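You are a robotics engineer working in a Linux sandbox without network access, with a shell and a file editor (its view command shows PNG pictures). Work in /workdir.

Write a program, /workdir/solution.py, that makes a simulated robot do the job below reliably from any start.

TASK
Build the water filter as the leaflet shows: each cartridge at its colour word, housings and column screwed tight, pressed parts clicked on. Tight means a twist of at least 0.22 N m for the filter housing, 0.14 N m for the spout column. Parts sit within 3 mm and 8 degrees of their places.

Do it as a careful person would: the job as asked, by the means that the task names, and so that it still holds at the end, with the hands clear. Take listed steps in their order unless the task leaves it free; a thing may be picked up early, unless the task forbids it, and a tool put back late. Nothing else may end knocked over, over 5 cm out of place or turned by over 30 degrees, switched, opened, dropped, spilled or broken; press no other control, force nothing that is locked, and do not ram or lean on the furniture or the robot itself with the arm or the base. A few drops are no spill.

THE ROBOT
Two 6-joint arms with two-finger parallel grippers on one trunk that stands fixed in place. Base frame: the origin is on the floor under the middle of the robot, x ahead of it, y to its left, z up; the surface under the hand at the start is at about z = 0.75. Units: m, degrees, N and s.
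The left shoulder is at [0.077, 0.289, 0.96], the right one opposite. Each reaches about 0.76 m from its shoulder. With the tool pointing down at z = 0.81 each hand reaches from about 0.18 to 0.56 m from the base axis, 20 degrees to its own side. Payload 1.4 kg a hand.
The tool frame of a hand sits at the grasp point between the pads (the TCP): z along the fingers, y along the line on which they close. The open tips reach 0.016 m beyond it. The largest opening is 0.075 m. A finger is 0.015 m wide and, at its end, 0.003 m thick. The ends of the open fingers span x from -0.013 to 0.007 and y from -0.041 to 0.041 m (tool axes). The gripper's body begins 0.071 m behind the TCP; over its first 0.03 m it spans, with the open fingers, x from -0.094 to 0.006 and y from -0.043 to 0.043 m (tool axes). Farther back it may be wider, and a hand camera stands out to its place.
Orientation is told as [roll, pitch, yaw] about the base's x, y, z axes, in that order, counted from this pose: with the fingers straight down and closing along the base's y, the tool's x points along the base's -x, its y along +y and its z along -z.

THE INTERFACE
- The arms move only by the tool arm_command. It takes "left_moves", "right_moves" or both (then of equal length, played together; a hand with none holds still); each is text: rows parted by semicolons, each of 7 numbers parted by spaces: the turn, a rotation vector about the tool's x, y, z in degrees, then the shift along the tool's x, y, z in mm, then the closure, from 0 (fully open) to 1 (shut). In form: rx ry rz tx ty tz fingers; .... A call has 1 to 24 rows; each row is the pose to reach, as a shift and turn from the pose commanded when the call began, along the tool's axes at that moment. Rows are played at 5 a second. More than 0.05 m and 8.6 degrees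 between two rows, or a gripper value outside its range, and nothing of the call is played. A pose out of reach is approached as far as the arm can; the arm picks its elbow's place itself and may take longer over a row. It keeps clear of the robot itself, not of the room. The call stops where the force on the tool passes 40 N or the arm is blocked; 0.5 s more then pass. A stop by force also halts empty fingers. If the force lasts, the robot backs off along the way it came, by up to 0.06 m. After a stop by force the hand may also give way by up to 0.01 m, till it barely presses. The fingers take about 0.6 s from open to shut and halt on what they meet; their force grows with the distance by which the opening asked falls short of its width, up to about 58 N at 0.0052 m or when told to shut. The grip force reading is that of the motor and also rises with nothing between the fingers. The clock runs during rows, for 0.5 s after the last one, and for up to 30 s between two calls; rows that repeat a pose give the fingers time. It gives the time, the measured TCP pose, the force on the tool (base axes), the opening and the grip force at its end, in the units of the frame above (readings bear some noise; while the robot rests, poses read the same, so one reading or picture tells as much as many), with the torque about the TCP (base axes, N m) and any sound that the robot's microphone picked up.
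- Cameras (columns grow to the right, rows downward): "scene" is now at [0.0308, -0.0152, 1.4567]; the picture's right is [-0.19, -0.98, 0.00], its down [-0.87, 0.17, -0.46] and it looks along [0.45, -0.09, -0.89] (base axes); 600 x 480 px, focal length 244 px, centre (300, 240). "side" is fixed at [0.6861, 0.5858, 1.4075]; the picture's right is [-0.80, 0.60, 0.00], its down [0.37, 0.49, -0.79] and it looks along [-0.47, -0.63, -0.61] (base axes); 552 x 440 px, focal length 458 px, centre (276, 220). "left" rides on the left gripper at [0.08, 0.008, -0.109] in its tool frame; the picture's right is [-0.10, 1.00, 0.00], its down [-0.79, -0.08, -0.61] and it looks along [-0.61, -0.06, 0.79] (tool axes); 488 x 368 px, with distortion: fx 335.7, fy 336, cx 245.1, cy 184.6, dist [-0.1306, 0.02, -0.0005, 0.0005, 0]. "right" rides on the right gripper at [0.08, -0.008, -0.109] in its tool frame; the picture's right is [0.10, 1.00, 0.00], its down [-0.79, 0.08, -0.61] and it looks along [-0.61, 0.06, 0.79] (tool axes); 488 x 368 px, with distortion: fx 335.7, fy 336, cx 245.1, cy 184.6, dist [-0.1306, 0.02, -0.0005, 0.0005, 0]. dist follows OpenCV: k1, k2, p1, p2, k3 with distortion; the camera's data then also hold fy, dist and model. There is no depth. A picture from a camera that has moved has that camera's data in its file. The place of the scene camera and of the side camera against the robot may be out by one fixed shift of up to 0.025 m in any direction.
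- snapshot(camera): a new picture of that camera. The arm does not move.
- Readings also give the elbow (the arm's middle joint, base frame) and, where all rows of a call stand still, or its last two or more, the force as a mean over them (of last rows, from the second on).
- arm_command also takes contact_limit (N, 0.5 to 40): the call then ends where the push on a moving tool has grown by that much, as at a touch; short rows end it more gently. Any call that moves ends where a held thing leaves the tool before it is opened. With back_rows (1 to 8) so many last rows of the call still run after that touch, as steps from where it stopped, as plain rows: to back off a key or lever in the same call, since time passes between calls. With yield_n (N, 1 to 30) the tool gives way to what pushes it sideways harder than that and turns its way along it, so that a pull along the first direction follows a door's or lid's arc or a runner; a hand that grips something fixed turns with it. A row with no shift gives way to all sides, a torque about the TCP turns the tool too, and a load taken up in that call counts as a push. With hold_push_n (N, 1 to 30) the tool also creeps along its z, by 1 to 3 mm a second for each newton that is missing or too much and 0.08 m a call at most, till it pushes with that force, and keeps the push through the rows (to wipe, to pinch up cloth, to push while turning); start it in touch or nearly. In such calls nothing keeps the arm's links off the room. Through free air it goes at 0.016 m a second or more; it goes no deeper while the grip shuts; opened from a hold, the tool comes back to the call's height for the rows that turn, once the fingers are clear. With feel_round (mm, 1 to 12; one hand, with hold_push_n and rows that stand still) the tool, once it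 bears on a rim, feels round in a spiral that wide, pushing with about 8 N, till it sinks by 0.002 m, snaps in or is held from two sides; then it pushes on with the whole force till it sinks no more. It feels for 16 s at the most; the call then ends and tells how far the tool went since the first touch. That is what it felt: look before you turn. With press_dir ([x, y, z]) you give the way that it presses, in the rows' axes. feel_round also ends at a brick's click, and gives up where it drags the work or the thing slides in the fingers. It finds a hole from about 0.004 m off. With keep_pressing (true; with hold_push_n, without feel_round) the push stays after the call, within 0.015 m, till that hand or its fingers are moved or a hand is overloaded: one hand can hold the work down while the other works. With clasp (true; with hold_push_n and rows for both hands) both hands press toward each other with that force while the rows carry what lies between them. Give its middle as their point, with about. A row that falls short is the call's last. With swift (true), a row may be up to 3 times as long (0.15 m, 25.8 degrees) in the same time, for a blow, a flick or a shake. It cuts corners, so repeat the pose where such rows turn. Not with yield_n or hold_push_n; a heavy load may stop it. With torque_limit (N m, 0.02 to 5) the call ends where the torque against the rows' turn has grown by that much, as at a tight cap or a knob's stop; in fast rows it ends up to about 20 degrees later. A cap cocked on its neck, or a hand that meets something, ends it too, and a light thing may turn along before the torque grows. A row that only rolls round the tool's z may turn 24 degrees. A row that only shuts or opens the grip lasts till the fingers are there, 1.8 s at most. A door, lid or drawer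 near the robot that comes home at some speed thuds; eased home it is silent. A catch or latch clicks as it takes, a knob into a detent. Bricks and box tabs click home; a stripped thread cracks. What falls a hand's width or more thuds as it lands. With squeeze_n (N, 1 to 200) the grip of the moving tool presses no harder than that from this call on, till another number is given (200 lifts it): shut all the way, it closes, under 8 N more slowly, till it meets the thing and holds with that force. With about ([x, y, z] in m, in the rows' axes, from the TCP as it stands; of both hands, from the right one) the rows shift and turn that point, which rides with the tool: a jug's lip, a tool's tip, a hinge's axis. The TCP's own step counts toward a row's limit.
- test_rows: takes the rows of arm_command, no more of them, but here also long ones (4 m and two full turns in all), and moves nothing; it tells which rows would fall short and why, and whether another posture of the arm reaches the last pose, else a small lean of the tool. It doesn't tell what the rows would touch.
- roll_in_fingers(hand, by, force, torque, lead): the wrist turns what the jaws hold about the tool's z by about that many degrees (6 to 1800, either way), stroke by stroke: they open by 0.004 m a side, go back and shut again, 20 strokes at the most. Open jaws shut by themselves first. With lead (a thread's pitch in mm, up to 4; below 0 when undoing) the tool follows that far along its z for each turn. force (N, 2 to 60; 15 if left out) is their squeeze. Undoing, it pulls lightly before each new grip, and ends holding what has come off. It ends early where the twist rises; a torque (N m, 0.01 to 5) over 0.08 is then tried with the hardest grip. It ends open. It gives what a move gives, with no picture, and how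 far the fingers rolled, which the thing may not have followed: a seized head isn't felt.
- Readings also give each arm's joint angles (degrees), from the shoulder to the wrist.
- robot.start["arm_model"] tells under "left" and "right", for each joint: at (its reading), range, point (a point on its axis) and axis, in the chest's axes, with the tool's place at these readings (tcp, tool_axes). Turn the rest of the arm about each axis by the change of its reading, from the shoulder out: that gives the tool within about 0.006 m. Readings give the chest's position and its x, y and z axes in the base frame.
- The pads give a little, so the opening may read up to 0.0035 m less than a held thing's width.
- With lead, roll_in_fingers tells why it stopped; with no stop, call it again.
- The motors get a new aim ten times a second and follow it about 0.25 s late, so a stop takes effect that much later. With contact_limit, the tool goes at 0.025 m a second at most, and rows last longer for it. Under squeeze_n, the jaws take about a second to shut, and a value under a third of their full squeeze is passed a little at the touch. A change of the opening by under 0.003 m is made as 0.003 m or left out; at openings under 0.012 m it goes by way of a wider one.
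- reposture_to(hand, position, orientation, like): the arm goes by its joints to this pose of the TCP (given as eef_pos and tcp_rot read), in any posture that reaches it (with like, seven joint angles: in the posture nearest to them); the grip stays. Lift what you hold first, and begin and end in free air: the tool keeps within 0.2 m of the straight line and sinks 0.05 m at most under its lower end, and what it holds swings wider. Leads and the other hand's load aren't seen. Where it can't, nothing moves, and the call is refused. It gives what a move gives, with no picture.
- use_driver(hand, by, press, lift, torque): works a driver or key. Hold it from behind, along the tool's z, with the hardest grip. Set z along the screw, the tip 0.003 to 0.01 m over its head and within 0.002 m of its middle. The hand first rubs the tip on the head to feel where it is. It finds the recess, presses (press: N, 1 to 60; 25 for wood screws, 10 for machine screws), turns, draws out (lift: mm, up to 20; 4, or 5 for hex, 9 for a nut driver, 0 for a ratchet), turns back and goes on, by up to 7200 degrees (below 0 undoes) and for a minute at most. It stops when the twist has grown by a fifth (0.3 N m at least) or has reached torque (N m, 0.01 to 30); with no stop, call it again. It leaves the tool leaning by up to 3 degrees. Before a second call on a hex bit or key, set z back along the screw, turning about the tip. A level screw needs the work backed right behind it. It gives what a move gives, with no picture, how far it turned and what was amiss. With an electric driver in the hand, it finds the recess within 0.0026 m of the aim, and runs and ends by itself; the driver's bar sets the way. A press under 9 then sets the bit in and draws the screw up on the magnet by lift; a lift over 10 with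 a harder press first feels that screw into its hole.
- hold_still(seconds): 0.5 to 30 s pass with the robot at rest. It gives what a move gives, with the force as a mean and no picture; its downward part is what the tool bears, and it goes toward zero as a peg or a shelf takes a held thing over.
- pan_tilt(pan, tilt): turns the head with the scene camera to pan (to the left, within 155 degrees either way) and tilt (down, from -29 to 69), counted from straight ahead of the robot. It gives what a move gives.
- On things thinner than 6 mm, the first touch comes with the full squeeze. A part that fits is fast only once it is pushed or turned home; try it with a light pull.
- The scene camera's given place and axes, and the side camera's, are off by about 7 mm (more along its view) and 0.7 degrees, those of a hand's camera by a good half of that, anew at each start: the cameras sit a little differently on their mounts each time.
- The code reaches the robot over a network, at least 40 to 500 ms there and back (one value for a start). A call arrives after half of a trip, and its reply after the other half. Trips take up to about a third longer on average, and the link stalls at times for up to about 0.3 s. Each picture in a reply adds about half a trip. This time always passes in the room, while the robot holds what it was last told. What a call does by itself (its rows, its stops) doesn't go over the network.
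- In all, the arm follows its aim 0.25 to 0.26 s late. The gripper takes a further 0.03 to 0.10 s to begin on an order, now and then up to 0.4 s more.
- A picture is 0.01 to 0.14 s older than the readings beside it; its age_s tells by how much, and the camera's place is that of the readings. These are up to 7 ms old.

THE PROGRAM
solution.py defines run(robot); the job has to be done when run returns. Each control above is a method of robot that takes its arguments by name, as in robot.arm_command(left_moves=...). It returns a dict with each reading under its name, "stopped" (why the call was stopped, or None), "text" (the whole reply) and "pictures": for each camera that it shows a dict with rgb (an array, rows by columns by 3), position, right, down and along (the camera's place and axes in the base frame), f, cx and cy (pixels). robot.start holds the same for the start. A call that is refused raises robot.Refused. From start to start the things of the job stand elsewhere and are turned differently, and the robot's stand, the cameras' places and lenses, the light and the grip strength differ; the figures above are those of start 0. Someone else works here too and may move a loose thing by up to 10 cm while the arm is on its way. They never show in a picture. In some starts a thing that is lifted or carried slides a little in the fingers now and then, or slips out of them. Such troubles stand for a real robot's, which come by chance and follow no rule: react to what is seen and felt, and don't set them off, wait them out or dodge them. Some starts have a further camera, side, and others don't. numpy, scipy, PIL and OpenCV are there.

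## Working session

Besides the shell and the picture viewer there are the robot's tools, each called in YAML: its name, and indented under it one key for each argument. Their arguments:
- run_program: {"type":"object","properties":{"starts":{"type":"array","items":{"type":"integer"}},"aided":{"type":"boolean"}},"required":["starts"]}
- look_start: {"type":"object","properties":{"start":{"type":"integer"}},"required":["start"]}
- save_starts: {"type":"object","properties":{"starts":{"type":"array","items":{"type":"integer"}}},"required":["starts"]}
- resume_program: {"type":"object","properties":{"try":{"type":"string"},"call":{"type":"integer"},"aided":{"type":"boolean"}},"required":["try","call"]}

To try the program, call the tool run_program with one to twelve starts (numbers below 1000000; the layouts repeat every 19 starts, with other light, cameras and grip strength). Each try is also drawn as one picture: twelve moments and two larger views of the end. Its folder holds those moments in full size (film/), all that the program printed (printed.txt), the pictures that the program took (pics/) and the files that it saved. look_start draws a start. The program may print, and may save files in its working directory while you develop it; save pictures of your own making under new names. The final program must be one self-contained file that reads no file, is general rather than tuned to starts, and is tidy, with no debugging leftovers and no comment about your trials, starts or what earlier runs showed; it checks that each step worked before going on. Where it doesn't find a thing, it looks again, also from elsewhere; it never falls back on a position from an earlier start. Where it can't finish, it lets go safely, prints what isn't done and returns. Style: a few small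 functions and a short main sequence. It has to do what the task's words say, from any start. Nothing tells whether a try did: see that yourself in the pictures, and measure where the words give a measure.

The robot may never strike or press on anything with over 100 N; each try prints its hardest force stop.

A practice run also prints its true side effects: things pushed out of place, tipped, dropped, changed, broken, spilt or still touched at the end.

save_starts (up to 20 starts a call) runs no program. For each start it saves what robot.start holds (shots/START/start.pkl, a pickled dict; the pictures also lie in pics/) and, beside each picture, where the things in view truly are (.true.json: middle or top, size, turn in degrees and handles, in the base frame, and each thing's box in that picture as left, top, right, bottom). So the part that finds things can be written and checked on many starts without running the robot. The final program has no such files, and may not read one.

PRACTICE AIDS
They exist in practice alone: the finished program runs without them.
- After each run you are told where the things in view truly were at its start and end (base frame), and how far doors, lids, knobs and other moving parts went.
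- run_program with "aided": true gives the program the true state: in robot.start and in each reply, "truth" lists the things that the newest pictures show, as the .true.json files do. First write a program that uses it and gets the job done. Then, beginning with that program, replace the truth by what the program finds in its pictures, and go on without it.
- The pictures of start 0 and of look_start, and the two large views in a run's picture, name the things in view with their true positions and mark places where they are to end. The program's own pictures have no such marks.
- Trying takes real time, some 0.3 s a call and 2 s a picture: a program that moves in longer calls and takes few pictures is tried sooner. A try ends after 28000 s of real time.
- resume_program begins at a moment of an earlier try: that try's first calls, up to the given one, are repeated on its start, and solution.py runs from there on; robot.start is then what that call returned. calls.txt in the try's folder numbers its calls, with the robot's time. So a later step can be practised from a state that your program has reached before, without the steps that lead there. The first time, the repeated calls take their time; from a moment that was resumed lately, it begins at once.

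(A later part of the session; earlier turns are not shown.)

```bash
cd /workdir; cat src/j_skills.py
```

```text
# ---------------------------------------------------------------- picking and putting

def sightings(bench, hand, thing):
    """Views of a thing: from where the hand is, and then from other sides."""
    middle = thing.middle()
    for T in itertools.chain([None], itertools.islice(bench.vantages(hand, middle), 3)):
        if T is not None:
            bench.move(hand, T)
        view = hand.look()
        if bench.on_base(middle):
            bench.see_base(view)
        yield view


def locate(bench, view, thing, shifts=()):
    """Notes where the view shows a loose thing. True if it does. In a search, a poor fit is tried in other postures too."""
    def settled(T, z):
        return T if ring or T[2, 2] < .5 else flat(*T[:2, 3], z, heading(T)) @ frame(turn(1, rad(thing.part.lean)))

    def measured(T):
        thing.put(T)
        doubt = (spread((7, 7, 1), (5, 5, 2.5)) if ring else spread((6, 3, .1), (2.5, 5, 5), shape.height / 2) if thing.lies()
                 else spread((.3, .3, 1), (5, 5, 1.8)))
        return bench.measure(view, thing, doubt, shifts)

    old, shape, ring = thing.pose(), thing.shape, thing.kind == 'seal'
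    floor = np.r_[thing.middle()[:2], TABLE + DECK if bench.on_base(thing.middle()) else TRAY]
    others = [T for T in shape.postures(floor) if not shape.tall or thing.lies() and not differ(old, T, 25, 10)]
    T, quality = measured(settled(old, floor[2]))
    if shape.slender and len(shifts) and quality < .5:
        T, quality = max([(T, quality), *map(measured, others)], key=lambda found: found[1] + .12 * (found[0] is T))
    seen = quality >= (.33 if thing.kind in ('column', 'strainer', 'elbow', 'seal') else SEEN)
    thing.put(settled(T, T[2, 3]) if seen else old)
    return seen


def holds(hand, grip):
    return -3 * MM < hand.width - grip.width < 2.2 * MM


def pick_up(bench, hand, thing, grip):
    """Grips a thing from above, and lifts it."""
    if apart(hand.pose(), thing.pose() @ grip.frame) > 12 * MM or differ(hand.pose(), thing.pose() @ grip.frame, 200, 15):
        bench.move(hand, above(thing.pose() @ grip.frame, clear_of(thing, grip)))
    hand.go(above(thing.pose() @ grip.frame, 10 * MM), step=15 * MM)
    hand.go(thing.pose() @ grip.frame, step=5 * MM, free=False)
    if thing.kind != 'seal' and locate(bench, hand.look(), thing) and differ(hand.pose(), thing.pose() @ grip.frame, 3.5, 5):
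        hand.go(thing.pose() @ grip.frame, step=5 * MM, free=False)
    say('   at grasp', deg(inv(thing.pose() @ grip.frame) @ hand.pose()))
    if not differ(hand.pose(), thing.pose() @ grip.frame, 9, 8):
        hand.jaws(0, 6 if thing.kind == 'seal' else 2, squeeze_n=thing.part.squeeze)
    say('   width %.1f of %.1f' % (hand.width*1000, grip.width*1000))
    if not holds(hand, grip):
        thing.failed.append(hand.pose())
        if hand.width < grip.width / 2:
            bench.lose(thing)
        withdraw(hand, thing, grip)
        raise Mishap(f'the fingers missed the {thing.kind}')
    if thing.kind not in ('seal', 'spout') and not thing.lies() and not bench.on_base(thing.middle()):
        bench.vacant.append(thing.pose()[:3, 3])
    hand.load, hand.grip = thing, grip
    thing.put(thing.pose(), hand.pose)
    thing.local[1, 3] -= carry(thing.local, (0, WALL * MM * (thing.kind == 'seal'), grip.level))[1]
    gripped = hand.pose()
    lifted = above(gripped, min(clear_of(thing, grip), 35 * MM))
    hand.go(lifted, step=10 * MM)
    say('   lag %.1f' % ((lifted[2,3]-hand.pose()[2,3])*1000))
    if thing.kind == 'seal' and lifted[2, 3] - hand.pose()[2, 3] > 7.5 * MM:
        hand.go(gripped, step=3 * MM, free=False)
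        thing.failed.append(hand.pose())
        let_go(hand, thing.pose(), world)
        raise Mishap('the tray came up with the seal')
    if thing.shape.tall:
        glance(bench, hand)
    if hand.grip.level > grip.level + 8 * MM:
        say('   SLID %.1f' % ((hand.grip.level-grip.level)*1000))
        hand.go(hand.nearest(raised(hand.pose(), hand.grip.level - grip.level)), step=10 * MM)


def withdraw(hand, thing, grip):
    """Eases off, opens and rises clear of the thing."""
    hand.play(hand.q)
    hand.jaws(grip.width + ROOM)
    hand.go(hand.nearest(above(hand.pose(), clear_of(thing, grip))), step=12 * MM)


def let_go(hand, T, carrier):
    thing, hand.load = hand.load, None
    thing.put(T, carrier)
    withdraw(hand, thing, hand.grip)


def in_fingers(bench, view, thing, grip):
    """The pose of a held thing that has either kept its place in the fingers or slid, and how well that suits the view."""
    def shifts(depth):
        ahead = unit(np.cross(view.tool[:3, 1], UP))
        return np.array([ahead * x + UP * z for x in np.arange(-7.5, 8, 1.5) for z in np.arange(1.5, -depth, -1.5)]) * MM

    if thing.kind == 'seal':
        kept, slid = bench.measure(view, thing, spread(4, 3)), bench.measure(view, thing, spread(12, 7), grid(15, 2 * MM))
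        return slid if slid[1] > 1.35 * kept[1] or kept[1] < SEEN else kept
    lean, depth = (2.5, min((thing.shape.height - grip.level) / MM, 54)) if thing.shape.tall else (1, 5)
    kept = bench.measure(view, thing, spread((.7, 1 if thing.shape.keyed else lean, 1), (2.5, 1.5, 2), grip.level), shifts(2))
    slid = bench.measure(view, thing, spread((1, 7, 1), (3, 1.5, depth / 2), grip.level), shifts(depth))
    gain = np.subtract(*(agreement(view, thing.shape, T, level=True)[0] for T, _ in (slid, kept)))
    lower = slid[0][2, 3] < kept[0][2, 3] + 2 * MM
    return slid if lower and gain > .15 and slid[1] > kept[1] or kept[1] < SEEN and gain > 0 else kept


def inspect(bench, hand):
    """Looks how the held thing lies in the fingers. Gives the view."""
    thing, view = hand.load, hand.look()
    T, quality = in_fingers(bench, view, thing, hand.grip)
    if quality < SEEN or not holds(hand, hand.grip):
        raise Mishap(f'the {thing.kind} does not lie well in the fingers')
    level = hand.grip.level + thing.pose()[2, 3] - T[2, 3]
    thing.put(T)
    hand.grip = hand.grip._replace(frame=inv(thing.local), level=level)
    return view


def glance(bench, hand):
    """Notes how the held thing lies in the fingers, if that can be seen."""
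    if not hand.load.lies():
        with contextlib.suppress(Mishap):
            inspect(bench, hand)


def put_down(bench, hand, T):
    """Puts the held thing down at the pose T."""
    bench.move(hand, hand.holding(raised(T, 20 * MM)))
    glance(bench, hand)
    hand.go(hand.holding(raised(T, 10 * MM)), hand.holding(raised(T, -5 * MM)), step=4 * MM, free=False)
    say('   put down', deg(inv(T) @ hand.load.pose()))
    let_go(hand, frame(T[:3, :3] if hand.load.lies() else turn(2, heading(T)), (*hand.load.pose()[:2, 3], T[2, 3])), world)


def fetch(bench, kind, seat):
    """Gets a part of this kind into a hand that can take it to the seat, if need be by way of a spot between."""
    for _ in range(10):
        things = bench.loose(kind)
        target = seat_site(bench, things[0], seat)
        thing = min(things, key=lambda thing: min(plan(bench, grips(kind), Site(bench, thing, thing.pose()), target).cost, 20)
                    + 30 * apart(thing.pose(), target.T) + 40 * thing.lies())
        total, (_, hand, grip, poses), direct = plan_transfer(bench, thing, target)
        if total == np.inf:
            bench.lose(thing)
            raise Mishap(f'no hand can get at the {kind}')
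        say('  plan', kind, (thing.pose()[:3,3]*1000).round(), '%.1f'%total, hand.side, 'direct' if direct else 'RELAY', about(poses[0] @ grip.frame), about(poses[1] @ grip.frame), 'level %d'%round(grip.level*1000))
        thing.put(poses[0])
        hand.opening = min(grip.width + ROOM, OPEN)
        bench.move(hand, above(poses[0] @ grip.frame, clear_of(thing, grip)))
        with bench.wary_of(thing):
            seen = any(locate(bench, view, thing, grid(15, 2 * MM)) for view in sightings(bench, hand, thing))
        if not seen:
            say('  NOT THERE')
            bench.lose(thing)
        elif not differ(poses[0], thing.pose(), 9, 12) and Site(bench, thing, thing.pose()).cost(hand, grip, thing.pose()) < total + 6:
            pick_up(bench, hand, thing, grip)
            if direct:
                return hand
            put_down(bench, hand, poses[1])
    raise Mishap(f'the {kind} could not be fetched')


def recover(bench, keep):
    """After a mishap: gets the hands clear, and puts down what they still hold unless it is to be kept."""
    for hand in bench.hands:
        thing = hand.load
        if thing:
            thing.failed.append(hand.pose())
        hand.play(hand.q)
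        if thing and not holds(hand, hand.grip):
            bench.lose(thing)
        if not hand.load:
            hand.jaws(max(hand.width + ROOM * (hand.opening < hand.width), hand.opening))
        for _ in range(8):
            if hand.gap(hand.pose(), bench.obstacles(hand)) < 5 * MM:
                hand.go(hand.nearest(raised(hand.pose(), 25 * MM)), step=12 * MM)
        if hand.load and not keep:
            plans = [Site(bench, thing, T).best(hand, hand.grip) for T in free_spots(bench, thing)]
            put_down(bench, hand, min(plans, key=lambda plan: plan[0])[1])


# ---------------------------------------------------------------- mounting

# Where to feel for a hole, along and across the hand's heading.
SEARCH = np.array([(1.7 * (i + j % 2 / 2), 1.5 * j, 0) for i in range(-5, 6) for j in range(-3, 4)]) * MM
ROCKING = (0, 0), (0, 4), (0, -4), (4, 0), (-4, 0), (0, 0)
PRESSED = {'elbow': 21, 'knob': 26, 'spout': 18}
# The thread's lead, and the twist to tighten it to, as read with the joints' friction in it.
THREADS = {'housing': (3 * MM, .5), 'column': (2 * MM, .42)}
SLEEVES = 'cap', *PRESSED, *THREADS
TURNS, FIRST_TURN = 3 * 360, 45
COLLAR = Shape([(0, 14, 23, CLEAR)])
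ASKEW = frame(turn(0, rad(-16.5)), (0, MM, 7.5 * MM)), frame(turn(0, rad(-22)), (0, 3 * MM, 8.5 * MM))
PINCHES = [wall_grip(24, .5, pitch, turn + off, (off / 15) ** 2)._replace(width=8 * MM)
           for pitch in PITCHES for turn in (0, 180) for off in (0, 15, -15, 30, -30, 45, -45)]


def seat_site(bench, thing, seat):
    T = bench.rig.base() @ seat
    tops = [other.top() - T[2, 3] for other in bench.things if other is not thing and other.under(T, thing.shape)]
    rise = max(tops + [thing.part.entry * MM]) + 12 * MM
    return Site(bench, thing, T, rise, range(4 if thing.kind in THREADS else 1), PRESSED.get(thing.kind, 0))


def approach(bench, hand, seat):
    """Brings the held thing over its seat. Gives the pose that it is to have, as the camera sees it from there."""
    thing, sure = hand.load, False
    for _ in range(4):
        site = seat_site(bench, thing, seat)
        cost, T = site.best(hand, hand.grip)
        if cost == np.inf:
            break
        goal, local = hand.holding(raised(T, site.rise)), inv(bench.rig.base()) @ T
        bench.move(hand, goal)
        view = inspect(bench, hand)
        sure |= bench.see_base(view)
        T = bench.rig.base() @ local
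        for support in bench.things:
            if support.mounted and support.shape.height > 50 * MM and apart(support.pose(), T) < 15 * MM:
                seen, quality = bench.measure(view, support, spread(.4, (1.5, 1.5, 1)), grid(7, 2 * MM))
                if quality >= SEEN:
                    T, sure = frame(p=(seen - support.pose())[:3] @ [0, 0, support.shape.height, 1]) @ T, True
        if not sure:
            bench.find_base(hand)
            sure = True
        elif not differ(goal, hand.holding(raised(T, site.rise)), 7, 5):
            return T
    raise Mishap(f'the {thing.kind} could not be brought to its place')


def feel_in(hand, T):
    """Gives, one after the other, poses near T over which the held thing seems to go in. As the camera errs most along
    its line of sight, the height at which the rim is felt tells on which side the hole is, and how high the seat."""
    part, axes = hand.load.part, turn(2, heading(hand.pose() @ frame(DOWN)))
    depth, needed = {'housing': (4, -7), 'column': (7, 3.3)}.get(hand.load.kind, (8, 3.3))
    offsets, rims, rise = list(SEARCH), [], 0
    for _ in range(14):
        likeliest = np.clip(.85 * (np.median(rims) - .8 * MM), -4 * MM, 4 * MM) if rims and needed > 0 else 0
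        offset = offsets.pop(norm(np.subtract(offsets, [likeliest, 0, 0]) * [1, 1.4, 1], axis=1).argmin())
        seat = frame(p=axes @ offset + UP * rise) @ T
        say('     offset', offset[:2]*1000)
        felt = hand.peck(raised(seat, part.entry * MM), depth * MM)
        if felt > needed * MM:
            yield seat
        rims.append(felt - rise)
        rise = np.clip(-rims[0] - MM, 0, 5 * MM) * (needed > 0)
        hand.go(hand.holding(raised(seat, (part.entry + 7) * MM)), step=5 * MM, free=False)
    raise Mishap(f'the {hand.load.kind} did not go in')


def set_in(hand, T):
    """Lowers the held thing onto its seat near the pose T, till it rests there. Gives that seat."""
    hand.heard, entry = '', hand.load.part.entry * MM
    needed = min(entry / 2 + MM, 1 if hand.load.kind in SLEEVES else hand.grip.level - 2.5 * MM)
    for seat in feel_in(hand, T):
        hand.go(hand.holding(seat), step=4 * MM, free=False)
        height = hand.push(seat, 2.3)
        say('    pushed', deg(inv(seat) @ hand.load.pose()))
        if entry - height > needed or 'snap' in hand.heard:
            return seat


def press_on(hand, seat):
    """Pushes the held thing ever harder till it clicks."""
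    most = PRESSED[hand.load.kind]
    pushes = [(force, 0, 0) for force in np.linspace(3, most, 5)[1:]] + [(most + 4, *lean) for lean in ROCKING]
    for force, *lean in pushes:
        if 'snap' not in hand.heard:
            hand.push(seat @ twist([*rad(lean), 0, 0, 0, 0]), force)
            say('    push %.0f'%force, lean, '%.1f'%(hand.height_over(seat)*1000), hand.heard, hand.robot.last[hand.side+'_ft_force'], hand.robot.last[hand.side+'_ft_torque'])
    hand.push(seat, 0)
    say('    eased', deg(inv(seat) @ hand.load.pose()))
    if 'snap' not in hand.heard:
        raise Mishap(f'the {hand.load.kind} did not click')


def swing(hand, T, G, first, last, step=7, **options):
    """Turns the tool, whose pose in the frame T is G, clockwise round T's upright from one angle to another.
    Gives the angle reached, and whether a twist stopped it."""
    angles = np.linspace(first, last, int(abs(last - first) / step) + 2)[1:]
    poses = [T @ flat(0, 0, 0, -rad(angle)) @ G for angle in angles]
    stopped = hand.follow(poses, free=last < first, swift=step > 8, **options)
    return -np.degrees(heading(inv(T) @ hand.pose() @ inv(G))), stopped


def start_thread(hand, T):
    """Turns the held thing onto its thread till a pull shows that it has caught."""
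    for seat in feel_in(hand, T):
        height = hand.push(seat, 2)
        swing(hand, raised(seat, height - 2 * MM), hand.grip.frame, 0, FIRST_TURN)
        turned = seat @ flat(0, 0, 0, -rad(FIRST_TURN))
        lift = hand.push(turned, -3) - height
        say('    thread height %.1f lift %.1f'%(height*1000, lift*1000))
        if lift < 5 * MM:
            hand.push(turned, 0)
            hand.load.turned = FIRST_TURN
            return
        swing(hand, raised(seat, height + lift), hand.grip.frame, FIRST_TURN, 0)


def tighten(hand, T, G, first, last, torque):
    """Turns on in small steps till the twist at rest is this high. Gives the angle reached, and whether it is."""
    for aim in np.arange(first + 2, last + 1, 2):
        angle, _ = swing(hand, T, G, aim - 1, aim, rest=2)
        say('      static %.0f %.1f'%(aim-first,angle-first), hand.torque, hand.heard)
        if hand.torque >= torque:
            break
    return angle, hand.torque >= torque


def screw_home(bench, thing, seat):
    """Turns a thing down its thread stroke by stroke, and tightens it slowly."""
    (lead, torque), base = THREADS[thing.kind], bench.rig.base
    hand, grip, start, span = plan_strokes(bench, thing)
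    say('  strokes', hand.side, about(start @ grip.frame), span, 'level %d'%round(grip.level*1000))
    hand.opening = min(grip.width + ROOM, OPEN)
    ready = raised(start @ grip.frame, clear_of(thing, grip))
    bench.move(hand, ready)
    found = (bench.measure(view, thing, spread(.3, (1.5, 1.5, 3)), grid(11, 2 * MM)) for view in sightings(bench, hand, thing))
    axis = next((T for T, quality in found if quality >= SEEN), None)
    low = flat(*(thing.pose() if axis is None else axis)[:2, 3], (base() @ seat)[2, 3], heading(start))
    angle, snug = 0, False
    if differ(hand.pose(), ready, 15, 8):
        bench.move(hand, ready)
    hand.go(raised(low, lead * max(TURNS - thing.turned, 0) / 360) @ grip.frame, step=10 * MM)
    for _ in range(2 * TURNS // span):
        T = raised(low, lead * max(TURNS - thing.turned, 0) / 360)
        first = min(angle, max(span / 2 - 15, 0)) if snug else 0
        swing(hand, T, grip.frame, angle, first, 15)
        hand.jaws(0, squeeze_n=58 if snug else 20)
        if not holds(hand, grip):
            if axis is None:
                bench.lose(thing)
            raise Mishap(f'the fingers missed the {thing.kind}')
        if snug:
            angle, stopped = tighten(hand, T, grip.frame, first, min(first + 32, span), torque)
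        elif thing.turned + span < TURNS - 40:
            angle, stopped = swing(hand, T, grip.frame, first, span, 13)
        else:
            angle, stopped = swing(hand, T, grip.frame, first, span, torque_limit=.15)
        thing.turned += angle - first
        say('    stroke', snug, '%.0f..%.0f'%(first, angle), 'turned %.0f'%thing.turned, stopped, hand.robot.last[hand.side+'_ft_torque'], deg(inv(T) @ hand.pose() @ inv(grip.frame))[3:], hand.heard)
        if snug and stopped:
            withdraw(hand, thing, grip)
            return check_seated(bench, hand, thing, seat)
        snug = stopped
        hand.opening = grip.width + ROOM
    raise Mishap(f'the {thing.kind} did not come tight')


def low_side(view, seat):
    """How surely a seal is round the collar at the seat, and the heading of its low side if it hangs askew there."""
    ring, eye, found = circle(UP * 2.3 * MM, WALL * MM, 0, 48)[0], carry(inv(seat), view.pose[:3, 3]), []
    for angle, askew in (None, None), *itertools.product(rad(range(0, 360, 15)), ASKEW):
        points = ring if angle is None else carry(flat(0, 0, 0, angle) @ askew, ring)
        pixels, seen = view.sight(points, seat)
        seen &= COLLAR.visible(points, eye)
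        found.append((sample(likeness(view, BLACK), pixels)[seen].sum() / 255 / (seen.sum() + 1), angle))
    say('    seal flat %.2f'%found[0][0], 'hang %.2f %.0f'%(max(found[1:])[0], np.degrees(max(found[1:])[1])))
    return max(found, key=lambda one: one[0])


def lay_seal(hand, T):
    """Lowers the held seal over its collar till the fingertips are at the rim."""
    tips = carry(hand.holding(T), np.array([(6.5, 0, 16), (-6, 0, 16)]) * MM)[:, 2].min()
    low = hand.holding(raised(T, T[2, 3] - MM - tips))
    hand.go(raised(low, 12 * MM), low, step=3 * MM, free=False)
    say('    release', deg(inv(T) @ hand.load.pose()))


def settle_seal(bench, hand, thing):
    """Where a seal hangs askew on its collar, pinches its low side to the collar and lifts that till it falls."""
    for _ in range(4):
        found = (low_side(view, thing.pose()) for view in sightings(bench, hand, thing))
        sure, angle = next((one for one in found if one[0] > .5), (0, None))
        if not sure:
            bench.lose(thing)
        if angle is None:
            break
        _, hand, grip, poses = plan(bench, PINCHES, Site(bench, thing, thing.pose() @ flat(0, 0, 0, angle), 35 * MM, keyed=True))
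        hand.opening = grip.width + ROOM
        say('    pinch', hand.side, about(poses[0] @ grip.frame))
        bench.move(hand, raised(poses[0] @ grip.frame, 35 * MM))
        hand.go(poses[0] @ grip.frame, step=4 * MM, free=False)
        hand.jaws(0, 6, squeeze_n=3)
        say('    width %.1f'%(hand.width*1000), deg(inv(poses[0] @ grip.frame) @ hand.pose()), SEALS(thing))
        hand.go(raised(hand.pose(), 26 * MM), step=3 * MM, free=False, until='left the tool')
        say('    width %.1f'%(hand.width*1000), deg(inv(poses[0] @ grip.frame) @ hand.pose()), SEALS(thing))
        hand.jaws(grip.width + ROOM)
        hand.go(raised(poses[0] @ grip.frame, 40 * MM), step=10 * MM)
    if angle is not None or not sure:
        raise Mishap('the seal did not lie down round its collar')
    thing.mounted = True


def check_seated(bench, hand, thing, seat):
    """Looks, if need be from several sides, whether a thing sits on its seat. Gives how far it is turned, in degrees."""
    thing.put(bench.rig.base() @ seat, bench.rig.base)
    hidden = -1 if thing.kind in SLEEVES else thing.part.entry * MM
    for view in sightings(bench, hand, thing):
        T, quality = bench.measure(view, thing, spread(1, (1.5, 1.5, 2)), grid(5, 2 * MM), hidden)
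        angle = heading(inv(thing.pose()) @ T)
        if quality >= SEEN and not differ(T, swivelled(thing.pose(), angle), 4.5, 7):
            thing.mounted = True
            return np.degrees(angle)
    bench.lose(thing)
    raise Mishap(f'the {thing.kind} was not seen on its seat')


def turn_back(bench, hand, thing, angle):
    """Turns a thing that the hand has just mounted clockwise by this angle."""
    T, grip = thing.pose(), hand.grip
    start = swivelled(T, rad(angle / 2)) @ grip.frame
    bench.move(hand, raised(start, clear_of(thing, grip)))
    hand.go(start, step=5 * MM, free=False)
    hand.jaws(0, squeeze_n=30)
    say('    turn back %.1f'%angle, swing(hand, T, grip.frame, -angle / 2, angle / 2, 2, torque_limit=.3), hand.torque, hand.width)
    withdraw(hand, thing, grip)


def mount(bench, kind, seat):
    """Puts a part of this kind on its seat, or goes on with one that is on the way there."""
    started = [thing for thing in bench.things if thing.kind == kind and thing.carrier == bench.rig.base and not thing.mounted]
    if started and kind in THREADS:
        return screw_home(bench, started[0], seat)
    if started and kind == 'seal':
        return settle_seal(bench, bench.nearer(started[0].pose()[:3, 3]), started[0])
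    hand = next((hand for hand in bench.hands if hand.load), None) or fetch(bench, kind, seat)
    thing, T = hand.load, approach(bench, hand, seat)
    if kind == 'seal':
        lay_seal(hand, T)
        let_go(hand, raised(bench.rig.base() @ seat, -thing.part.seat * MM), bench.rig.base)
        say('    truth', SEALS(thing))
        return settle_seal(bench, hand, thing)
    if kind in THREADS:
        start_thread(hand, T)
        let_go(hand, raised(bench.rig.base() @ seat, 3 * THREADS[kind][0]), bench.rig.base)
        return screw_home(bench, thing, seat)
    T = set_in(hand, T)
    if kind in PRESSED:
        press_on(hand, T)
    let_go(hand, bench.rig.base() @ seat, bench.rig.base)
    for _ in range(3):
        angle = check_seated(bench, hand, thing, seat)
        if not thing.shape.keyed or abs(angle) < 5:
            break
        turn_back(bench, hand, thing, angle)
```

```bash
cd /workdir; for s in 157 163 182 171 167; do echo "== $s"; grep -n -B6 -A2 "MISHAP" runs/033_start$s/dev.txt | cut -c1-170 | head -60; done
```

```text
== 157
78-    base True [ 0.   0.8 -0.9]
79-    seal flat 0.39 hang 0.94 45
80-    pinch left p20 y-42
81-    width 9.0 [ 0.2  0.   0.5  0.2 -1.7 -0.4] (19, [0.777, 0.806])
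82-    width 9.0 [-0.7  2.3  0.2  6.4  1.3 -6.3] (19, [0.779, 0.808])
83-   #140 330s   {'left hand out of reach, approached as far as the arm can': "row 1 (row 1: the arm can't take that pose from this posture; short by 0.0 m and 4.0 degre
84:  MISHAP the arm was blocked
85-    base False [0. 0. 0.]
86-    seal flat 0.00 hang 0.00 345
87-   #146 336s   {'left hand out of reach, approached as far as the arm can': "row 3 (row 3: the arm can't take that pose from this posture; short by 0.014 m and 0.0 deg
88:  MISHAP the arm was blocked
89-    base False [0. 0. 0.]
90-    seal flat 0.00 hang 0.00 345
== 163
135-    base True [0.  0.3 0.6]
136-    #202 fit white car  q 0.66 seen 0.98 [-0.1  0.1  0. ] [ 0.5  0.1 -1.6] z 778.4
137-MARK 202 t=392 step 7 cap cpu 59
138-  plan cap [165. 166. 754.] 22.6 left RELAY p-20 y0 p-20 y-105 level 4
139-    #204 fit cap  q 0.40 seen 0.08 [ 0.  0. -0.] [ 0.7 -0.   0. ] z 753.7
140-   #205 404s   {'left hand out of reach, approached as far as the arm can': "row 13 (row 13: the arm would meet the robot's body; short by 0.003 m and 7.0 degrees)"}
141:  MISHAP the arm was blocked
142-  plan cap [165. 166. 754.] 22.6 left RELAY p-20 y0 p-20 y-105 level 4
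143-    #211 fit cap  q 0.42 seen 0.14 [-0.  0.  0.] [1.1 1.1 0. ] z 753.7
== 182
146-    base True [-0.  -0.6  0.6]
147-    #218 fit white car  q 0.54 seen 1.00 [-1.6 -1.1  0. ] [ 0.5  0.3 -3.5] z 776.5
148-MARK 218 t=504 step 7 cap cpu 60
149-  plan cap [165. 166. 754.] 24.8 left RELAY p-20 y0 p-20 y-105 level 4
150-    #220 fit cap  q 0.00 seen 0.00 [0. 0. 0.] [0. 0. 0.] z 753.7
151-   #221 516s   {'left hand out of reach, approached as far as the arm can': "row 12 (row 12: the arm would meet the robot's body; short by 0.001 m and 3.0 degrees)"}
152:  MISHAP the arm was blocked
153-  plan cap [165. 166. 754.] 24.8 left RELAY p-20 y0 p-20 y-105 level 4
154-    #227 fit cap  q 0.40 seen 0.18 [-0.  0.  0.] [ 1.5  0.8 -0. ] z 753.7
--
195-MARK 284 t=641 step 9 cap cpu 72
196-  plan cap [168. 256. 754.] 47.8 left direct p-15 y15 p-15 y-120 level 4
197-    #286 fit cap  q 0.00 seen 0.00 [0. 0. 0.] [0. 0. 0.] z 753.7
198-    #289 fit cap  q 0.38 seen 1.00 [-0.  0.  0.] [0.1 1.6 1.2] z 754.9
199-  plan cap [169. 258. 755.] 42.2 left direct p-20 y-15 p-20 y45 level 4
200-   #290 661s   {'left hand out of reach, approached as far as the arm can': "row 6 (row 6: the arm would meet the robot's body; short by 0.002 m and 4.0 degrees)"}
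201:  MISHAP the arm was blocked
202-  plan cap [169. 258. 755.] 42.2 left direct p-20 y-15 p-20 y45 level 4
203-    #296 fit cap  q 0.35 seen 1.00 [ 0.   0.  -0.1] [ 0.3 -0.8  2.1] z 755.8
== 171
59-    width 0.0 [ -0.4   0.3  -0.2  -8.5   2.3 -22.4] (16, [0.777, 0.803])
60-    base True [-0.3  0.8 -0.6]
61-    seal flat 0.64 hang 0.93 300
62-    pinch left p27 y-60
63-    width 9.1 [-0.2 -0.1  0.   0.7  2.5  1.2] (16, [0.777, 0.802])
64-    width 0.3 [ -0.1  -0.3  -0.1 -10.7   2.7 -20.6] (15, [0.778, 0.802])
65:  MISHAP the seal did not lie down round its collar
66-    base False [-0.  0.  0.]
67-    seal flat 0.82 hang 0.93 285
--
462-    push 30 [4, 0] 0.6  [1.0, 0.4, 3.2] [-0.01, 0.01, 0.02]
463-   #694 1685s   {'right hand out of reach, approached as far as the arm can': "row 1 (row 1: the arm would meet the robot's body; short by 0.022 m and 4.0 degrees)"}
464-    push 30 [-4, 0] 0.6  [0.7, 0.1, 3.8] [-0.01, 0.01, 0.01]
465-   #695 1686s   {'right hand out of reach, approached as far as the arm can': "row 1 (row 1: the arm would meet the robot's body; short by 0.021 m and 4.0 degrees)"}
466-    push 30 [0, 0] 0.6  [1.0, -0.4, 3.7] [0.01, 0.02, 0.03]
467-    eased [-0.2 -0.1 -0.3  0.7 -0.5  0.5]
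468:  MISHAP the knob did not click
469-    #703 fit knob held q 0.70 seen 0.75 [-0.1  0.1  0. ] [-0.2  0.3 -0. ] z 797.0
470-    #703 fit knob held q 0.70 seen 0.75 [-0.2  0.2  0. ] [-0.2  0.4 -0. ] z 797.0
--
493-    push 30 [4, 0] -1.3  [-0.8, -1.2, 14.8] [-0.02, 0.0, -0.01]
494-   #723 1731s   {'right hand out of reach, approached as far as the arm can': "row 1 (row 1: the arm would meet the robot's body; short by 0.04 m and 8.0 degrees)"}
495-    push 30 [-4, 0] -1.3  [-0.9, -0.1, 15.0] [-0.01, 0.01, 0.02]
496-   #724 1732s   {'right hand out of reach, approached as far as the arm can': "row 1 (row 1: the arm would meet the robot's body; short by 0.035 m and 8.0 degrees)"}
497-    push 30 [0, 0] -1.3  [-0.2, -0.3, 14.4] [-0.01, -0.01, 0.01]
498-    eased [-0.   0.2 -0.4 -1.1 -0.2 -1.8]
499:  MISHAP the knob did not click
500-    #730 fit knob held q 0.64 seen 0.75 [ 0.3 -0.7 -0. ] [ 0.   0.4 -0. ] z 758.7
501-    #730 fit knob held q 0.49 seen 0.77 [-0.3  6.4  0. ] [-0.4 -0.  -1.3] z 757.4
== 167
53-    base True [-0.2  0.8 -1.2]
54-    seal flat 0.59 hang 0.94 60
55-    pinch right p20 y60
56-    width 8.0 [-0.4 -0.3  0.6  1.7  0.4  1.7] (3, [0.78, 0.788])
57-    width 8.3 [-1.5  1.4  1.1  6.4  5.4 -2.9] (3, [0.779, 0.788])
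58-   #113 252s   {'right hand out of reach, approached as far as the arm can': "row 1 (row 1: the arm can't take that pose from this posture; short by 0.0 m and 3.0 degr
59:  MISHAP the arm was blocked
60-    base True [-2.1  1.2 -5.3]
61-    seal flat 0.93 hang 0.64 300
```

```bash
cd /workdir; sed -n 40,110p runs/033_start171/dev.txt | cut -c1-150; echo ....; sed -n 435,530p runs/033_start171/dev.txt | cut -c1-190 | grep -v "push 30"
```

```text
    base True [ 0.1 -0.1  0.5]
    release [-0.3  0.2  0.4 -0.5 -1.7  0.4]
    truth (17, [0.777, 0.804])
    base True [-0.1  0.5  0.6]
    seal flat 0.96 hang 0.97 315
    pinch left p27 y-44
    width 3.8 [-0.9  0.1 -0.2 -0.8  1.4 -3.9] (16, [0.777, 0.803])
   #101 265s  stopped in row 12 (left hand): the held thing left the tool; the commanded pose is now the 
    width 0.0 [ -0.5   0.3   0.3 -11.6  -0.7 -21.7] (16, [0.777, 0.803])
    base True [-0.  -0.1 -0.8]
    seal flat 0.65 hang 0.93 315
    pinch left p27 y-44
    width 10.5 [ 0.  -0.3  0.1  1.7  0.5 -0.8] (16, [0.777, 0.803])
    width 0.0 [  0.7  -1.4   0.6 -14.8  -1.5 -25.1] (16, [0.777, 0.803])
    base True [-0.2 -0.3 -0.7]
    seal flat 0.65 hang 0.94 315
    pinch left p27 y-45
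    width 3.8 [-0.7 -0.3 -0.1 -1.3  2.1 -3.3] (16, [0.777, 0.803])
   #115 298s  stopped in row 10 (left hand): the held thing left the tool; the commanded pose is now the 
    width 0.0 [ -0.4   0.3  -0.2  -8.5   2.3 -22.4] (16, [0.777, 0.803])
    base True [-0.3  0.8 -0.6]
    seal flat 0.64 hang 0.93 300
    pinch left p27 y-60
    width 9.1 [-0.2 -0.1  0.   0.7  2.5  1.2] (16, [0.777, 0.802])
    width 0.3 [ -0.1  -0.3  -0.1 -10.7   2.7 -20.6] (15, [0.778, 0.802])
  MISHAP the seal did not lie down round its collar
    base False [-0.  0.  0.]
    seal flat 0.82 hang 0.93 285
    pinch left p27 y-75
    width 7.0 [ 0.  -0.2 -0.7 -0.1  1.5 -1.4] (2, [0.78, 0.786])
    width 3.8 [ 1.3  0.5 -0.4 -0.9 -1.7 -8.4] (1, [0.783, 0.788])
    base True [-2.6  1.  -4.9]
    seal flat 0.92 hang 0.56 255
MARK 136 t=344 step 2 seal cpu 64
  plan seal [ 418. -394.  759.] 0.7 right direct p10 y-75 p10 y30 level 0
    #139 fit seal  q 0.72 seen 0.90 [ 0.6  0.6 -0. ] [-1.8  1.7  2.5] z 761.2
   at grasp [ 0.6  0.4  0.1  2.9 -1.9  4. ]
   width 4.9 of 4.3
   lag 3.3
    #146 fit seal held q 0.71 seen 0.64 [-3.3  0.2 -0. ] [-1.3 -2.1  2. ] z 810.8
    #146 fit seal held q 0.74 seen 0.64 [-2.2 -0.2  0.1] [-1.9 -3.3  3.8] z 812.6
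    base True [ 0.4 -1.6  0.4]
    release [-0.1 -0.4 -0.1  2.3 -0.6  6.4]
    truth (17, [0.779, 0.802])
    base True [-0.   0.   0.6]
    seal flat 0.91 hang 0.97 330
    pinch left p20 y-32
    width 9.1 [-0.4  0.3  0.4  2.3  1.1  1.7] (17, [0.778, 0.804])
    width 1.0 [ -0.7   0.4  -0.2  -7.    2.  -20.9] (17, [0.778, 0.802])
    base True [-0.1  0.4  0.2]
    seal flat 0.76 hang 0.97 270
    pinch left p20 y-92
    width 8.0 [-0.  -0.6 -1.7  0.4  1.5  0.7] (12, [0.78, 0.798])
    width 7.3 [ 0.3 -0.1 -2.  -0.4 -0.1 -4.2] (10, [0.781, 0.798])
    base True [-0.3 -0.2 -0.8]
    seal flat 0.94 hang 0.55 240
MARK 166 t=427 step 3 seal cpu 68
  plan seal [ 390. -485.  759.] 0.5 right direct p20 y-75 p20 y45 level 0
    #170 fit seal  q 0.68 seen 0.92 [10.4 -1.   0. ] [-1.1 -0.8  1.7] z 760.4
   at grasp [ 0.3  0.3 -0.1  0.8 -0.5 -0.2]
   width 3.5 of 4.3
   lag 0.3
    #177 fit seal held q 0.65 seen 0.81 [-2.5  1.   0.1] [-0.4  0.4  1. ] z 814.5
    #177 fit seal held q 0.69 seen 0.79 [-2.6  1.1  2.4] [-1.2 -0.   1.6] z 815.1
    base True [ 0.1 -1.4 -0. ]
    release [-0.3  0.5 -0.1 -1.7 -0.8  2.2]
    truth (20, [0.776, 0.808])
    base True [-0.1 -0.5  0.2]
    seal flat 0.94 hang 0.94 315
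MARK 182 t=462 step 4 orange cartridge cpu 70
  plan orange cartridge [298. 287. 754.] 0.7 left direct p27 y-30 p27 y-60 level 50
....
   width 24.5 of 26.4
   lag -1.9
    #674 fit knob held q 0.71 seen 0.75 [-0.2 -0.6 -0. ] [-1.  -1.3  0.4] z 798.4
    #674 fit knob held q 0.56 seen 0.75 [-0.6  7.1  0. ] [-0.9 -1.3 -1.2] z 796.9
    base False [0. 0. 0.]
    base True [ 0.  -0.  -0.8]
    #678 fit knob held q 0.72 seen 0.70 [ 0.1 -0.2  0. ] [-0.  -0.3 -0. ] z 803.2
    #678 fit knob held q 0.73 seen 0.73 [ 0.2 -0.2  0. ] [ 0.2  0.  -0.1] z 803.1
    base False [0. 0. 0.]
     offset [0. 0.]
     peck tries 4 miss [1.1 0.8] depth 7.1
    pushed [ 0.1 -0.3 -0.3  1.1 -0.8  0.8]
   #686 1677s   {'right hand out of reach, approached as far as the arm can': "row 1 (row 1: the arm would meet the robot's body; short by 0.028 m and 6.0 degrees)"}
    push 9 [0, 0] 0.6  [1.0, -0.2, 2.9] [0.04, 0.04, 0.0]
   #687 1678s   {'right hand out of reach, approached as far as the arm can': "row 1 (row 1: the arm would meet the robot's body; short by 0.023 m and 4.0 degrees)"}
    push 14 [0, 0] 0.6  [0.9, 0.2, 2.7] [0.02, 0.03, 0.02]
   #688 1679s   {'right hand out of reach, approached as far as the arm can': "row 1 (row 1: the arm would meet the robot's body; short by 0.028 m and 6.0 degrees)"}
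    push 20 [0, 0] 0.6  [0.7, 0.2, 3.1] [-0.02, 0.0, 0.0]
   #689 1680s   {'right hand out of reach, approached as far as the arm can': "row 1 (row 1: the arm would meet the robot's body; short by 0.039 m and 8.0 degrees)"}
    push 26 [0, 0] 0.6  [0.2, 0.5, 4.1] [-0.01, 0.05, -0.03]
   #690 1681s   {'right hand out of reach, approached as far as the arm can': "row 1 (row 1: the arm would meet the robot's body; short by 0.024 m and 4.0 degrees)"}
   #691 1682s   {'right hand out of reach, approached as far as the arm can': "row 1 (row 1: the arm would meet the robot's body; short by 0.018 m and 5.0 degrees)"}
   #692 1683s   {'right hand out of reach, approached as far as the arm can': "row 1 (row 1: the arm would meet the robot's body; short by 0.025 m and 4.0 degrees)"}
   #693 1684s   {'right hand out of reach, approached as far as the arm can': "row 1 (row 1: the arm would meet the robot's body; short by 0.023 m and 4.0 degrees)"}
   #694 1685s   {'right hand out of reach, approached as far as the arm can': "row 1 (row 1: the arm would meet the robot's body; short by 0.022 m and 4.0 degrees)"}
   #695 1686s   {'right hand out of reach, approached as far as the arm can': "row 1 (row 1: the arm would meet the robot's body; short by 0.021 m and 4.0 degrees)"}
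    eased [-0.2 -0.1 -0.3  0.7 -0.5  0.5]
  MISHAP the knob did not click
    #703 fit knob held q 0.70 seen 0.75 [-0.1  0.1  0. ] [-0.2  0.3 -0. ] z 797.0
    #703 fit knob held q 0.70 seen 0.75 [-0.2  0.2  0. ] [-0.2  0.4 -0. ] z 797.0
    base False [0. 0. 0.]
    base True [ 0.   0.1 -0.2]
    #707 fit knob held q 0.73 seen 0.75 [-0.2  0.3  0. ] [ 0.4  0.4 -0.2] z 800.1
    #707 fit knob held q 0.73 seen 0.75 [-0.3  0.3  0. ] [ 0.4  0.4 -0.2] z 800.1
    base False [ 0. -0.  0.]
     offset [0. 0.]
     peck tries 4 miss [0.6 0.7] depth 5.0
    pushed [-0.  -0.2 -0.2  0.9  0.1  0.5]
    push 9 [0, 0] -0.4  [-0.3, -0.6, 11.2] [-0.05, 0.04, -0.01]
   #716 1724s   {'right hand out of reach, approached as far as the arm can': "row 1 (row 1: the arm would meet the robot's body; short by 0.009 m and 2.0 degrees)"}
    push 14 [0, 0] -1.4  [-0.9, -0.5, 17.0] [-0.05, 0.0, 0.0]
   #717 1725s   {'right hand out of reach, approached as far as the arm can': "row 1 (row 1: the arm would meet the robot's body; short by 0.025 m and 5.0 degrees)"}
    push 20 [0, 0] -1.4  [-1.6, -0.1, 15.9] [-0.01, 0.0, -0.03]
   #718 1726s   {'right hand out of reach, approached as far as the arm can': "row 1 (row 1: the arm would meet the robot's body; short by 0.032 m and 7.0 degrees)"}
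    push 26 [0, 0] -1.4  [-0.6, 0.5, 15.3] [-0.03, -0.02, -0.02]
   #719 1727s   {'right hand out of reach, approached as far as the arm can': "row 1 (row 1: the arm would meet the robot's body; short by 0.038 m and 8.0 degrees)"}
   #720 1728s   {'right hand out of reach, approached as far as the arm can': "row 1 (row 1: the arm would meet the robot's body; short by 0.035 m and 8.0 degrees)"}
   #721 1729s   {'right hand out of reach, approached as far as the arm can': "row 1 (row 1: the arm would meet the robot's body; short by 0.035 m and 7.0 degrees)"}
   #722 1730s   {'right hand out of reach, approached as far as the arm can': "row 1 (row 1: the arm would meet the robot's body; short by 0.033 m and 8.0 degrees)"}
   #723 1731s   {'right hand out of reach, approached as far as the arm can': "row 1 (row 1: the arm would meet the robot's body; short by 0.04 m and 8.0 degrees)"}
   #724 1732s   {'right hand out of reach, approached as far as the arm can': "row 1 (row 1: the arm would meet the robot's body; short by 0.035 m and 8.0 degrees)"}
    eased [-0.   0.2 -0.4 -1.1 -0.2 -1.8]
  MISHAP the knob did not click
    #730 fit knob held q 0.64 seen 0.75 [ 0.3 -0.7 -0. ] [ 0.   0.4 -0. ] z 758.7
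    #730 fit knob held q 0.49 seen 0.77 [-0.3  6.4  0. ] [-0.4 -0.  -1.3] z 757.4
   put down [ 0.4 -0.2 -0.2 -0.   1.3  0.2]
  plan knob [295. 109. 753.] 35.3 right direct p48 y60 p48 y90 level 8
    #738 fit knob  q 0.64 seen 1.00 [ 0. -0.  0.] [-0.9  1.   0.1] z 753.8
    #741 fit knob  q 0.33 seen 1.00 [ 0.  -0.1  0. ] [ 0.  -1.1  0.2] z 753.9
   at grasp [-0.   0.7  0.1  1.9  1.3 -0.8]
   width 24.5 of 26.4
   lag -1.3
    #746 fit knob held q 0.60 seen 0.82 [ 0.3 -0.5  0. ] [-0.4 -0.1  0.3] z 797.9
    #746 fit knob held q 0.62 seen 0.82 [ 0.4 -0.7  0. ] [-0.5  0.2  0.3] z 797.9
    base False [ 0. -0.  0.]
    base True [-0.5  1.4 -1.5]
    #751 fit knob held q 0.71 seen 0.80 [ 0.  -0.1  0. ] [ 0.2 -0.   0. ] z 800.5
    #751 fit knob held q 0.71 seen 0.80 [ 0.  -0.2  0. ] [0.2 0.  0.1] z 800.5
    base False [0. 0. 0.]
     offset [0. 0.]
     peck tries 3 miss [ 0.4 -0.3] depth 6.4
    pushed [ 0.5 -0.3 -0.4  0.8 -0.5  0.7]
    push 9 [0, 0] -0.2  [0.2, -1.9, 13.0] [0.05, -0.04, -0.05]
   #759 1819s   {'heard': 'snap'}
    push 14 [0, 0] -1.8 snap [0.0, -2.3, 19.2] [0.14, 0.02, -0.01]
    eased [ 0.3 -0.4 -0.3  0.6 -0.5  0.1]
    base False [0. 0. 0.]
    #764 fit knob  q 0.60 seen 1.00 [-0.  0. -0.] [ 0.3  0.8 -0.5] z 779.5
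MARK 764 t=1826 step 18 spout cpu 224
  plan spout [ 324. -494.  754.] 0.5 right direct p20 y0 p20 y-3 level 46
    #767 fit spout  q 0.52 seen 0.65 [0.2 0.  0.2] [-0.7 -3.2 -0.4] z 753.3
    #770 fit spout  q 0.53 seen 0.91 [ 0.1  0.2 -0.6] [ 0.8 -0.3  0.7] z 754.4
   at grasp [ 0.  -0.2 -0.2  1.  -0.7  1.1]
   width 7.7 of 8.2
```

```bash
cd /workdir; sed -n 66,125p runs/033_start157/dev.txt | cut -c1-200; echo ...; sed -n 40,70p runs/033_start167/dev.txt | cut -c1-200
```

```text
    seal flat 0.90 hang 0.62 165
MARK 119 t=274 step 3 seal cpu 49
  plan seal [ 408. -376.  759.] 0.7 right direct p10 y-75 p10 y30 level 0
    #122 fit seal  q 0.73 seen 0.92 [-0.6  0.5  0. ] [-4.3  1.4  3.7] z 762.4
   at grasp [ 0.5  0.4  0.2  2.1 -1.8  1.3]
   width 4.2 of 4.3
   lag 1.7
    #129 fit seal held q 0.73 seen 0.69 [-0.8  0.4 -0.1] [-0.1 -0.9  1.2] z 809.5
    #129 fit seal held q 0.73 seen 0.67 [-0.1 -0.6 -1.6] [-0.9 -2.4  3.2] z 811.5
    base True [ 0.1 -0.   0. ]
    release [-0.  -0.2  0.   0.4 -0.1  5.2]
    truth (18, [0.777, 0.805])
    base True [ 0.   0.8 -0.9]
    seal flat 0.39 hang 0.94 45
    pinch left p20 y-42
    width 9.0 [ 0.2  0.   0.5  0.2 -1.7 -0.4] (19, [0.777, 0.806])
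    width 9.0 [-0.7  2.3  0.2  6.4  1.3 -6.3] (19, [0.779, 0.808])
   #140 330s   {'left hand out of reach, approached as far as the arm can': "row 1 (row 1: the arm can't take that pose from this posture; short by 0.0 m and 4.0 degre"}
  MISHAP the arm was blocked
    base False [0. 0. 0.]
    seal flat 0.00 hang 0.00 345
   #146 336s   {'left hand out of reach, approached as far as the arm can': "row 3 (row 3: the arm can't take that pose from this posture; short by 0.014 m and 0.0 deg"}
  MISHAP the arm was blocked
    base False [0. 0. 0.]
    seal flat 0.00 hang 0.00 345
    base True [ 2.4 -3.4  5.8]
    seal flat 0.35 hang 0.91 75
    pinch left p20 y-9
    width 8.8 [ 0.2 -0.   0.4 -1.6 -1.4 -1.5] (15, [0.779, 0.8])
    width 2.4 [ -1.4   1.7  -0.7  -0.    4.2 -13.5] (0, [0.78, 0.785])
    base True [ 2.6 -1.6  3.9]
    seal flat 0.92 hang 0.53 105
MARK 162 t=377 step 4 white cartridge cpu 53
  plan white cartridge [304. 308. 754.] 0.0 left direct p20 y0 p20 y-60 level 50
    #164 fit white car  q 0.65 seen 0.83 [-0.  0. -0.] [ 0.3 -1.4 -2. ] z 751.7
    #167 fit white car  q 0.48 seen 1.00 [-0.  0.  0.] [-0.1  0.8 -0.7] z 753.0
   at grasp [ 0.1 -0.2 -0.   0.5 -1.6  1. ]
   width 37.0 of 38.2
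   lag -1.6
    #170 fit white car held q 0.59 seen 0.70 [ 1.3  1.2 -0. ] [-0.7  1.4  0.4] z 790.1
    #170 fit white car held q 0.60 seen 0.70 [ 1.3  1.3 -0. ] [-0.6  1.4  0.4] z 790.1
    #173 fit white car held q 0.53 seen 0.70 [ 0.1  0.1 -0. ] [-0.1  0.  -0.1] z 806.9
    #173 fit white car held q 0.53 seen 0.69 [ 0.1  0.1 -0. ] [ 0.  -0.  -0.1] z 806.9
    base True [-0.  -0.9  0.9]
     offset [0. 0.]
     peck tries 3 miss [ 0.8 -0.3] depth 8.5
    pushed [ 0.1 -0.1  0.1  1.3  0.8 -1.4]
    base True [0.2 0.6 0.1]
    #183 fit white car  q 0.61 seen 0.98 [-0.1  0.1  0. ] [ 0.3 -0.4 -2.4] z 777.6
MARK 183 t=416 step 5 black cartridge cpu 55
  plan black cartridge [298. 214. 754.] 0.0 left direct p20 y-15 p20 y-45 level 50
    #185 fit black car  q 0.66 seen 0.78 [ 0.  0. -0.] [ 1.7  2.3 -2.2] z 751.5
    #188 fit black car  q 0.60 seen 0.99 [ 0.1  0.3 -0. ] [-1.7 -0.7 -0.5] z 753.2
   at grasp [ 0.  -0.2 -0.3 -2.4  1.  -0.5]
   width 36.6 of 38.2
   lag 0.3
    #192 fit black car held q 0.57 seen 0.70 [ 0.2  0.4 -0. ] [ 1.1 -0.   0.4] z 788.0
    #192 fit black car held q 0.57 seen 0.70 [ 0.2  0.3 -0. ] [ 1.2 -0.1  0.3] z 787.9
    #194 fit black car held q 0.52 seen 0.70 [0.  0.1 0. ] [-0.1  0.2  0. ] z 807.0
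    #194 fit black car held q 0.51 seen 0.70 [-0.   0.1  0. ] [-0.1  0.1 -0. ] z 807.0
...
    release [-0.7  0.  -0.2  0.2 -2.1  2. ]
    truth (18, [0.777, 0.805])
    base True [-0.  -0.   0.5]
    seal flat 0.37 hang 0.94 105
    pinch left p27 y-75
    width 9.0 [ 0.4  0.1 -0.3  0.1 -0.7  0. ] (19, [0.777, 0.806])
    width 8.7 [ 0.3  0.8  0.1 -1.5 -0.5 -4.6] (18, [0.779, 0.807])
    base True [-0.3 -0.5  0.5]
    seal flat 0.47 hang 0.94 45
    pinch right p20 y45
    width 3.5 [-0.7  0.1 -0.4  0.2  2.1 -3.3] (16, [0.78, 0.8])
   #105 233s  stopped in row 9 (right hand): the held thing left the tool; the commanded pose is now the 
    width 0.0 [ -0.3  -0.8  -0.4  -9.9   0.1 -24.9] (16, [0.78, 0.8])
    base True [-0.2  0.8 -1.2]
    seal flat 0.59 hang 0.94 60
    pinch right p20 y60
    width 8.0 [-0.4 -0.3  0.6  1.7  0.4  1.7] (3, [0.78, 0.788])
    width 8.3 [-1.5  1.4  1.1  6.4  5.4 -2.9] (3, [0.779, 0.788])
   #113 252s   {'right hand out of reach, approached as far as the arm can': "row 1 (row 1: the arm can't take that pose from this posture; short by 0.0 m and 3.0 degre"}
  MISHAP the arm was blocked
    base True [-2.1  1.2 -5.3]
    seal flat 0.93 hang 0.64 300
MARK 118 t=256 step 2 seal cpu 47
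  plan seal [ 430. -328.  759.] 1.0 right direct p10 y-75 p10 y30 level 0
    #121 fit seal  q 0.74 seen 1.00 [ 1.1 -0.1 -0. ] [-1.8 -1.8  1.5] z 760.2
   at grasp [-0.1 -0.   0.2 -2.8  1.2  0.2]
   width 3.5 of 4.3
   lag -0.9
    #128 fit seal held q 0.66 seen 0.79 [ 3.9 -1.6 -0.3] [-1.7 -2.2 -2.4] z 807.9
    #128 fit seal held q 0.68 seen 0.76 [ 5.2 -1.3 -4.4] [-1.9 -2.6 -1.8] z 808.5
    base True [-0.1 -0.1  0.3]
```

```bash
cd /workdir; cat t33.py | head -30; python3 t33.py 033_start171 seal 2>&1 | tail -30 | cut -c1-160; grep -h "seal flat" runs/03[0-3]_*/dev.txt | awk '{d=$3-$5; if (d>-0.2 && d<0.2) print}' | head -60
```

```text
from off import *
run=sys.argv[1];last=set()
for l in load(run):
    if l[0]=='snap':
        for t in l[3]['truth']:
            if any(k in t['name'] for k in sys.argv[2:]):
                s=(t['name'][-7:],tuple(t['centre']),t['yaw'],t['tilt'])
                if s not in last: print('#%d'%l[1],*s)
                last.add(s)
print()
#3 ng seal (0.384, -0.273, 0.76) 130.0 8
#3 ng seal (0.411, -0.383, 0.763) -91.0 0
#3 ng seal (0.384, -0.475, 0.762) -113.0 12
#90 ng seal (0.368, -0.174, 0.811) 91.0 6
#95 ng seal (0.373, -0.173, 0.79) 92.0 17
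#104 ng seal (0.372, -0.172, 0.79) 92.0 16
#111 ng seal (0.371, -0.172, 0.79) 92.0 16
#118 ng seal (0.371, -0.172, 0.79) 91.0 16
#129 ng seal (0.37, -0.172, 0.79) 91.0 15
#136 ng seal (0.364, -0.173, 0.782) 88.0 0
#146 ng seal (0.367, -0.095, 0.812) 14.0 3
#151 ng seal (0.367, -0.092, 0.79) 14.0 17
#166 ng seal (0.363, -0.172, 0.782) 88.0 0
#166 ng seal (0.368, -0.091, 0.782) 10.0 0
#177 ng seal (0.37, -0.011, 0.817) 9.0 2
#182 ng seal (0.37, -0.011, 0.792) 7.0 20
#334 ng seal (0.37, -0.01, 0.792) 7.0 20
#369 ng seal (0.362, -0.173, 0.782) 88.0 0
#369 ng seal (0.367, -0.091, 0.782) 10.0 0
#398 ng seal (0.37, -0.01, 0.791) 7.0 18
#434 ng seal (0.367, -0.091, 0.782) 9.0 0
#458 ng seal (0.361, -0.173, 0.782) 88.0 0
#458 ng seal (0.37, -0.009, 0.782) 8.0 0
#616 ng seal (0.37, -0.01, 0.782) 8.0 0
#703 ng seal (0.366, -0.091, 0.782) 10.0 0
#730 ng seal (0.359, -0.175, 0.782) 87.0 0
#730 ng seal (0.365, -0.093, 0.782) 9.0 0
#730 ng seal (0.369, -0.012, 0.782) 7.0 0

    seal flat 0.91 hang 0.97 285
    seal flat 0.91 hang 0.95 240
    seal flat 0.79 hang 0.91 90
    seal flat 0.00 hang 0.00 345
    seal flat 0.00 hang 0.00 345
    seal flat 0.88 hang 0.96 345
    seal flat 0.94 hang 0.95 210
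    seal flat 0.87 hang 0.93 240
    seal flat 0.91 hang 0.91 240
    seal flat 0.00 hang 0.00 345
    seal flat 0.93 hang 0.94 240
    seal flat 0.91 hang 0.93 240
    seal flat 0.96 hang 0.97 270
    seal flat 0.91 hang 0.97 285
    seal flat 0.86 hang 0.89 300
    seal flat 0.96 hang 0.97 315
    seal flat 0.82 hang 0.93 285
    seal flat 0.91 hang 0.97 330
    seal flat 0.94 hang 0.94 315
    seal flat 0.74 hang 0.92 330
    seal flat 0.81 hang 0.94 195
```

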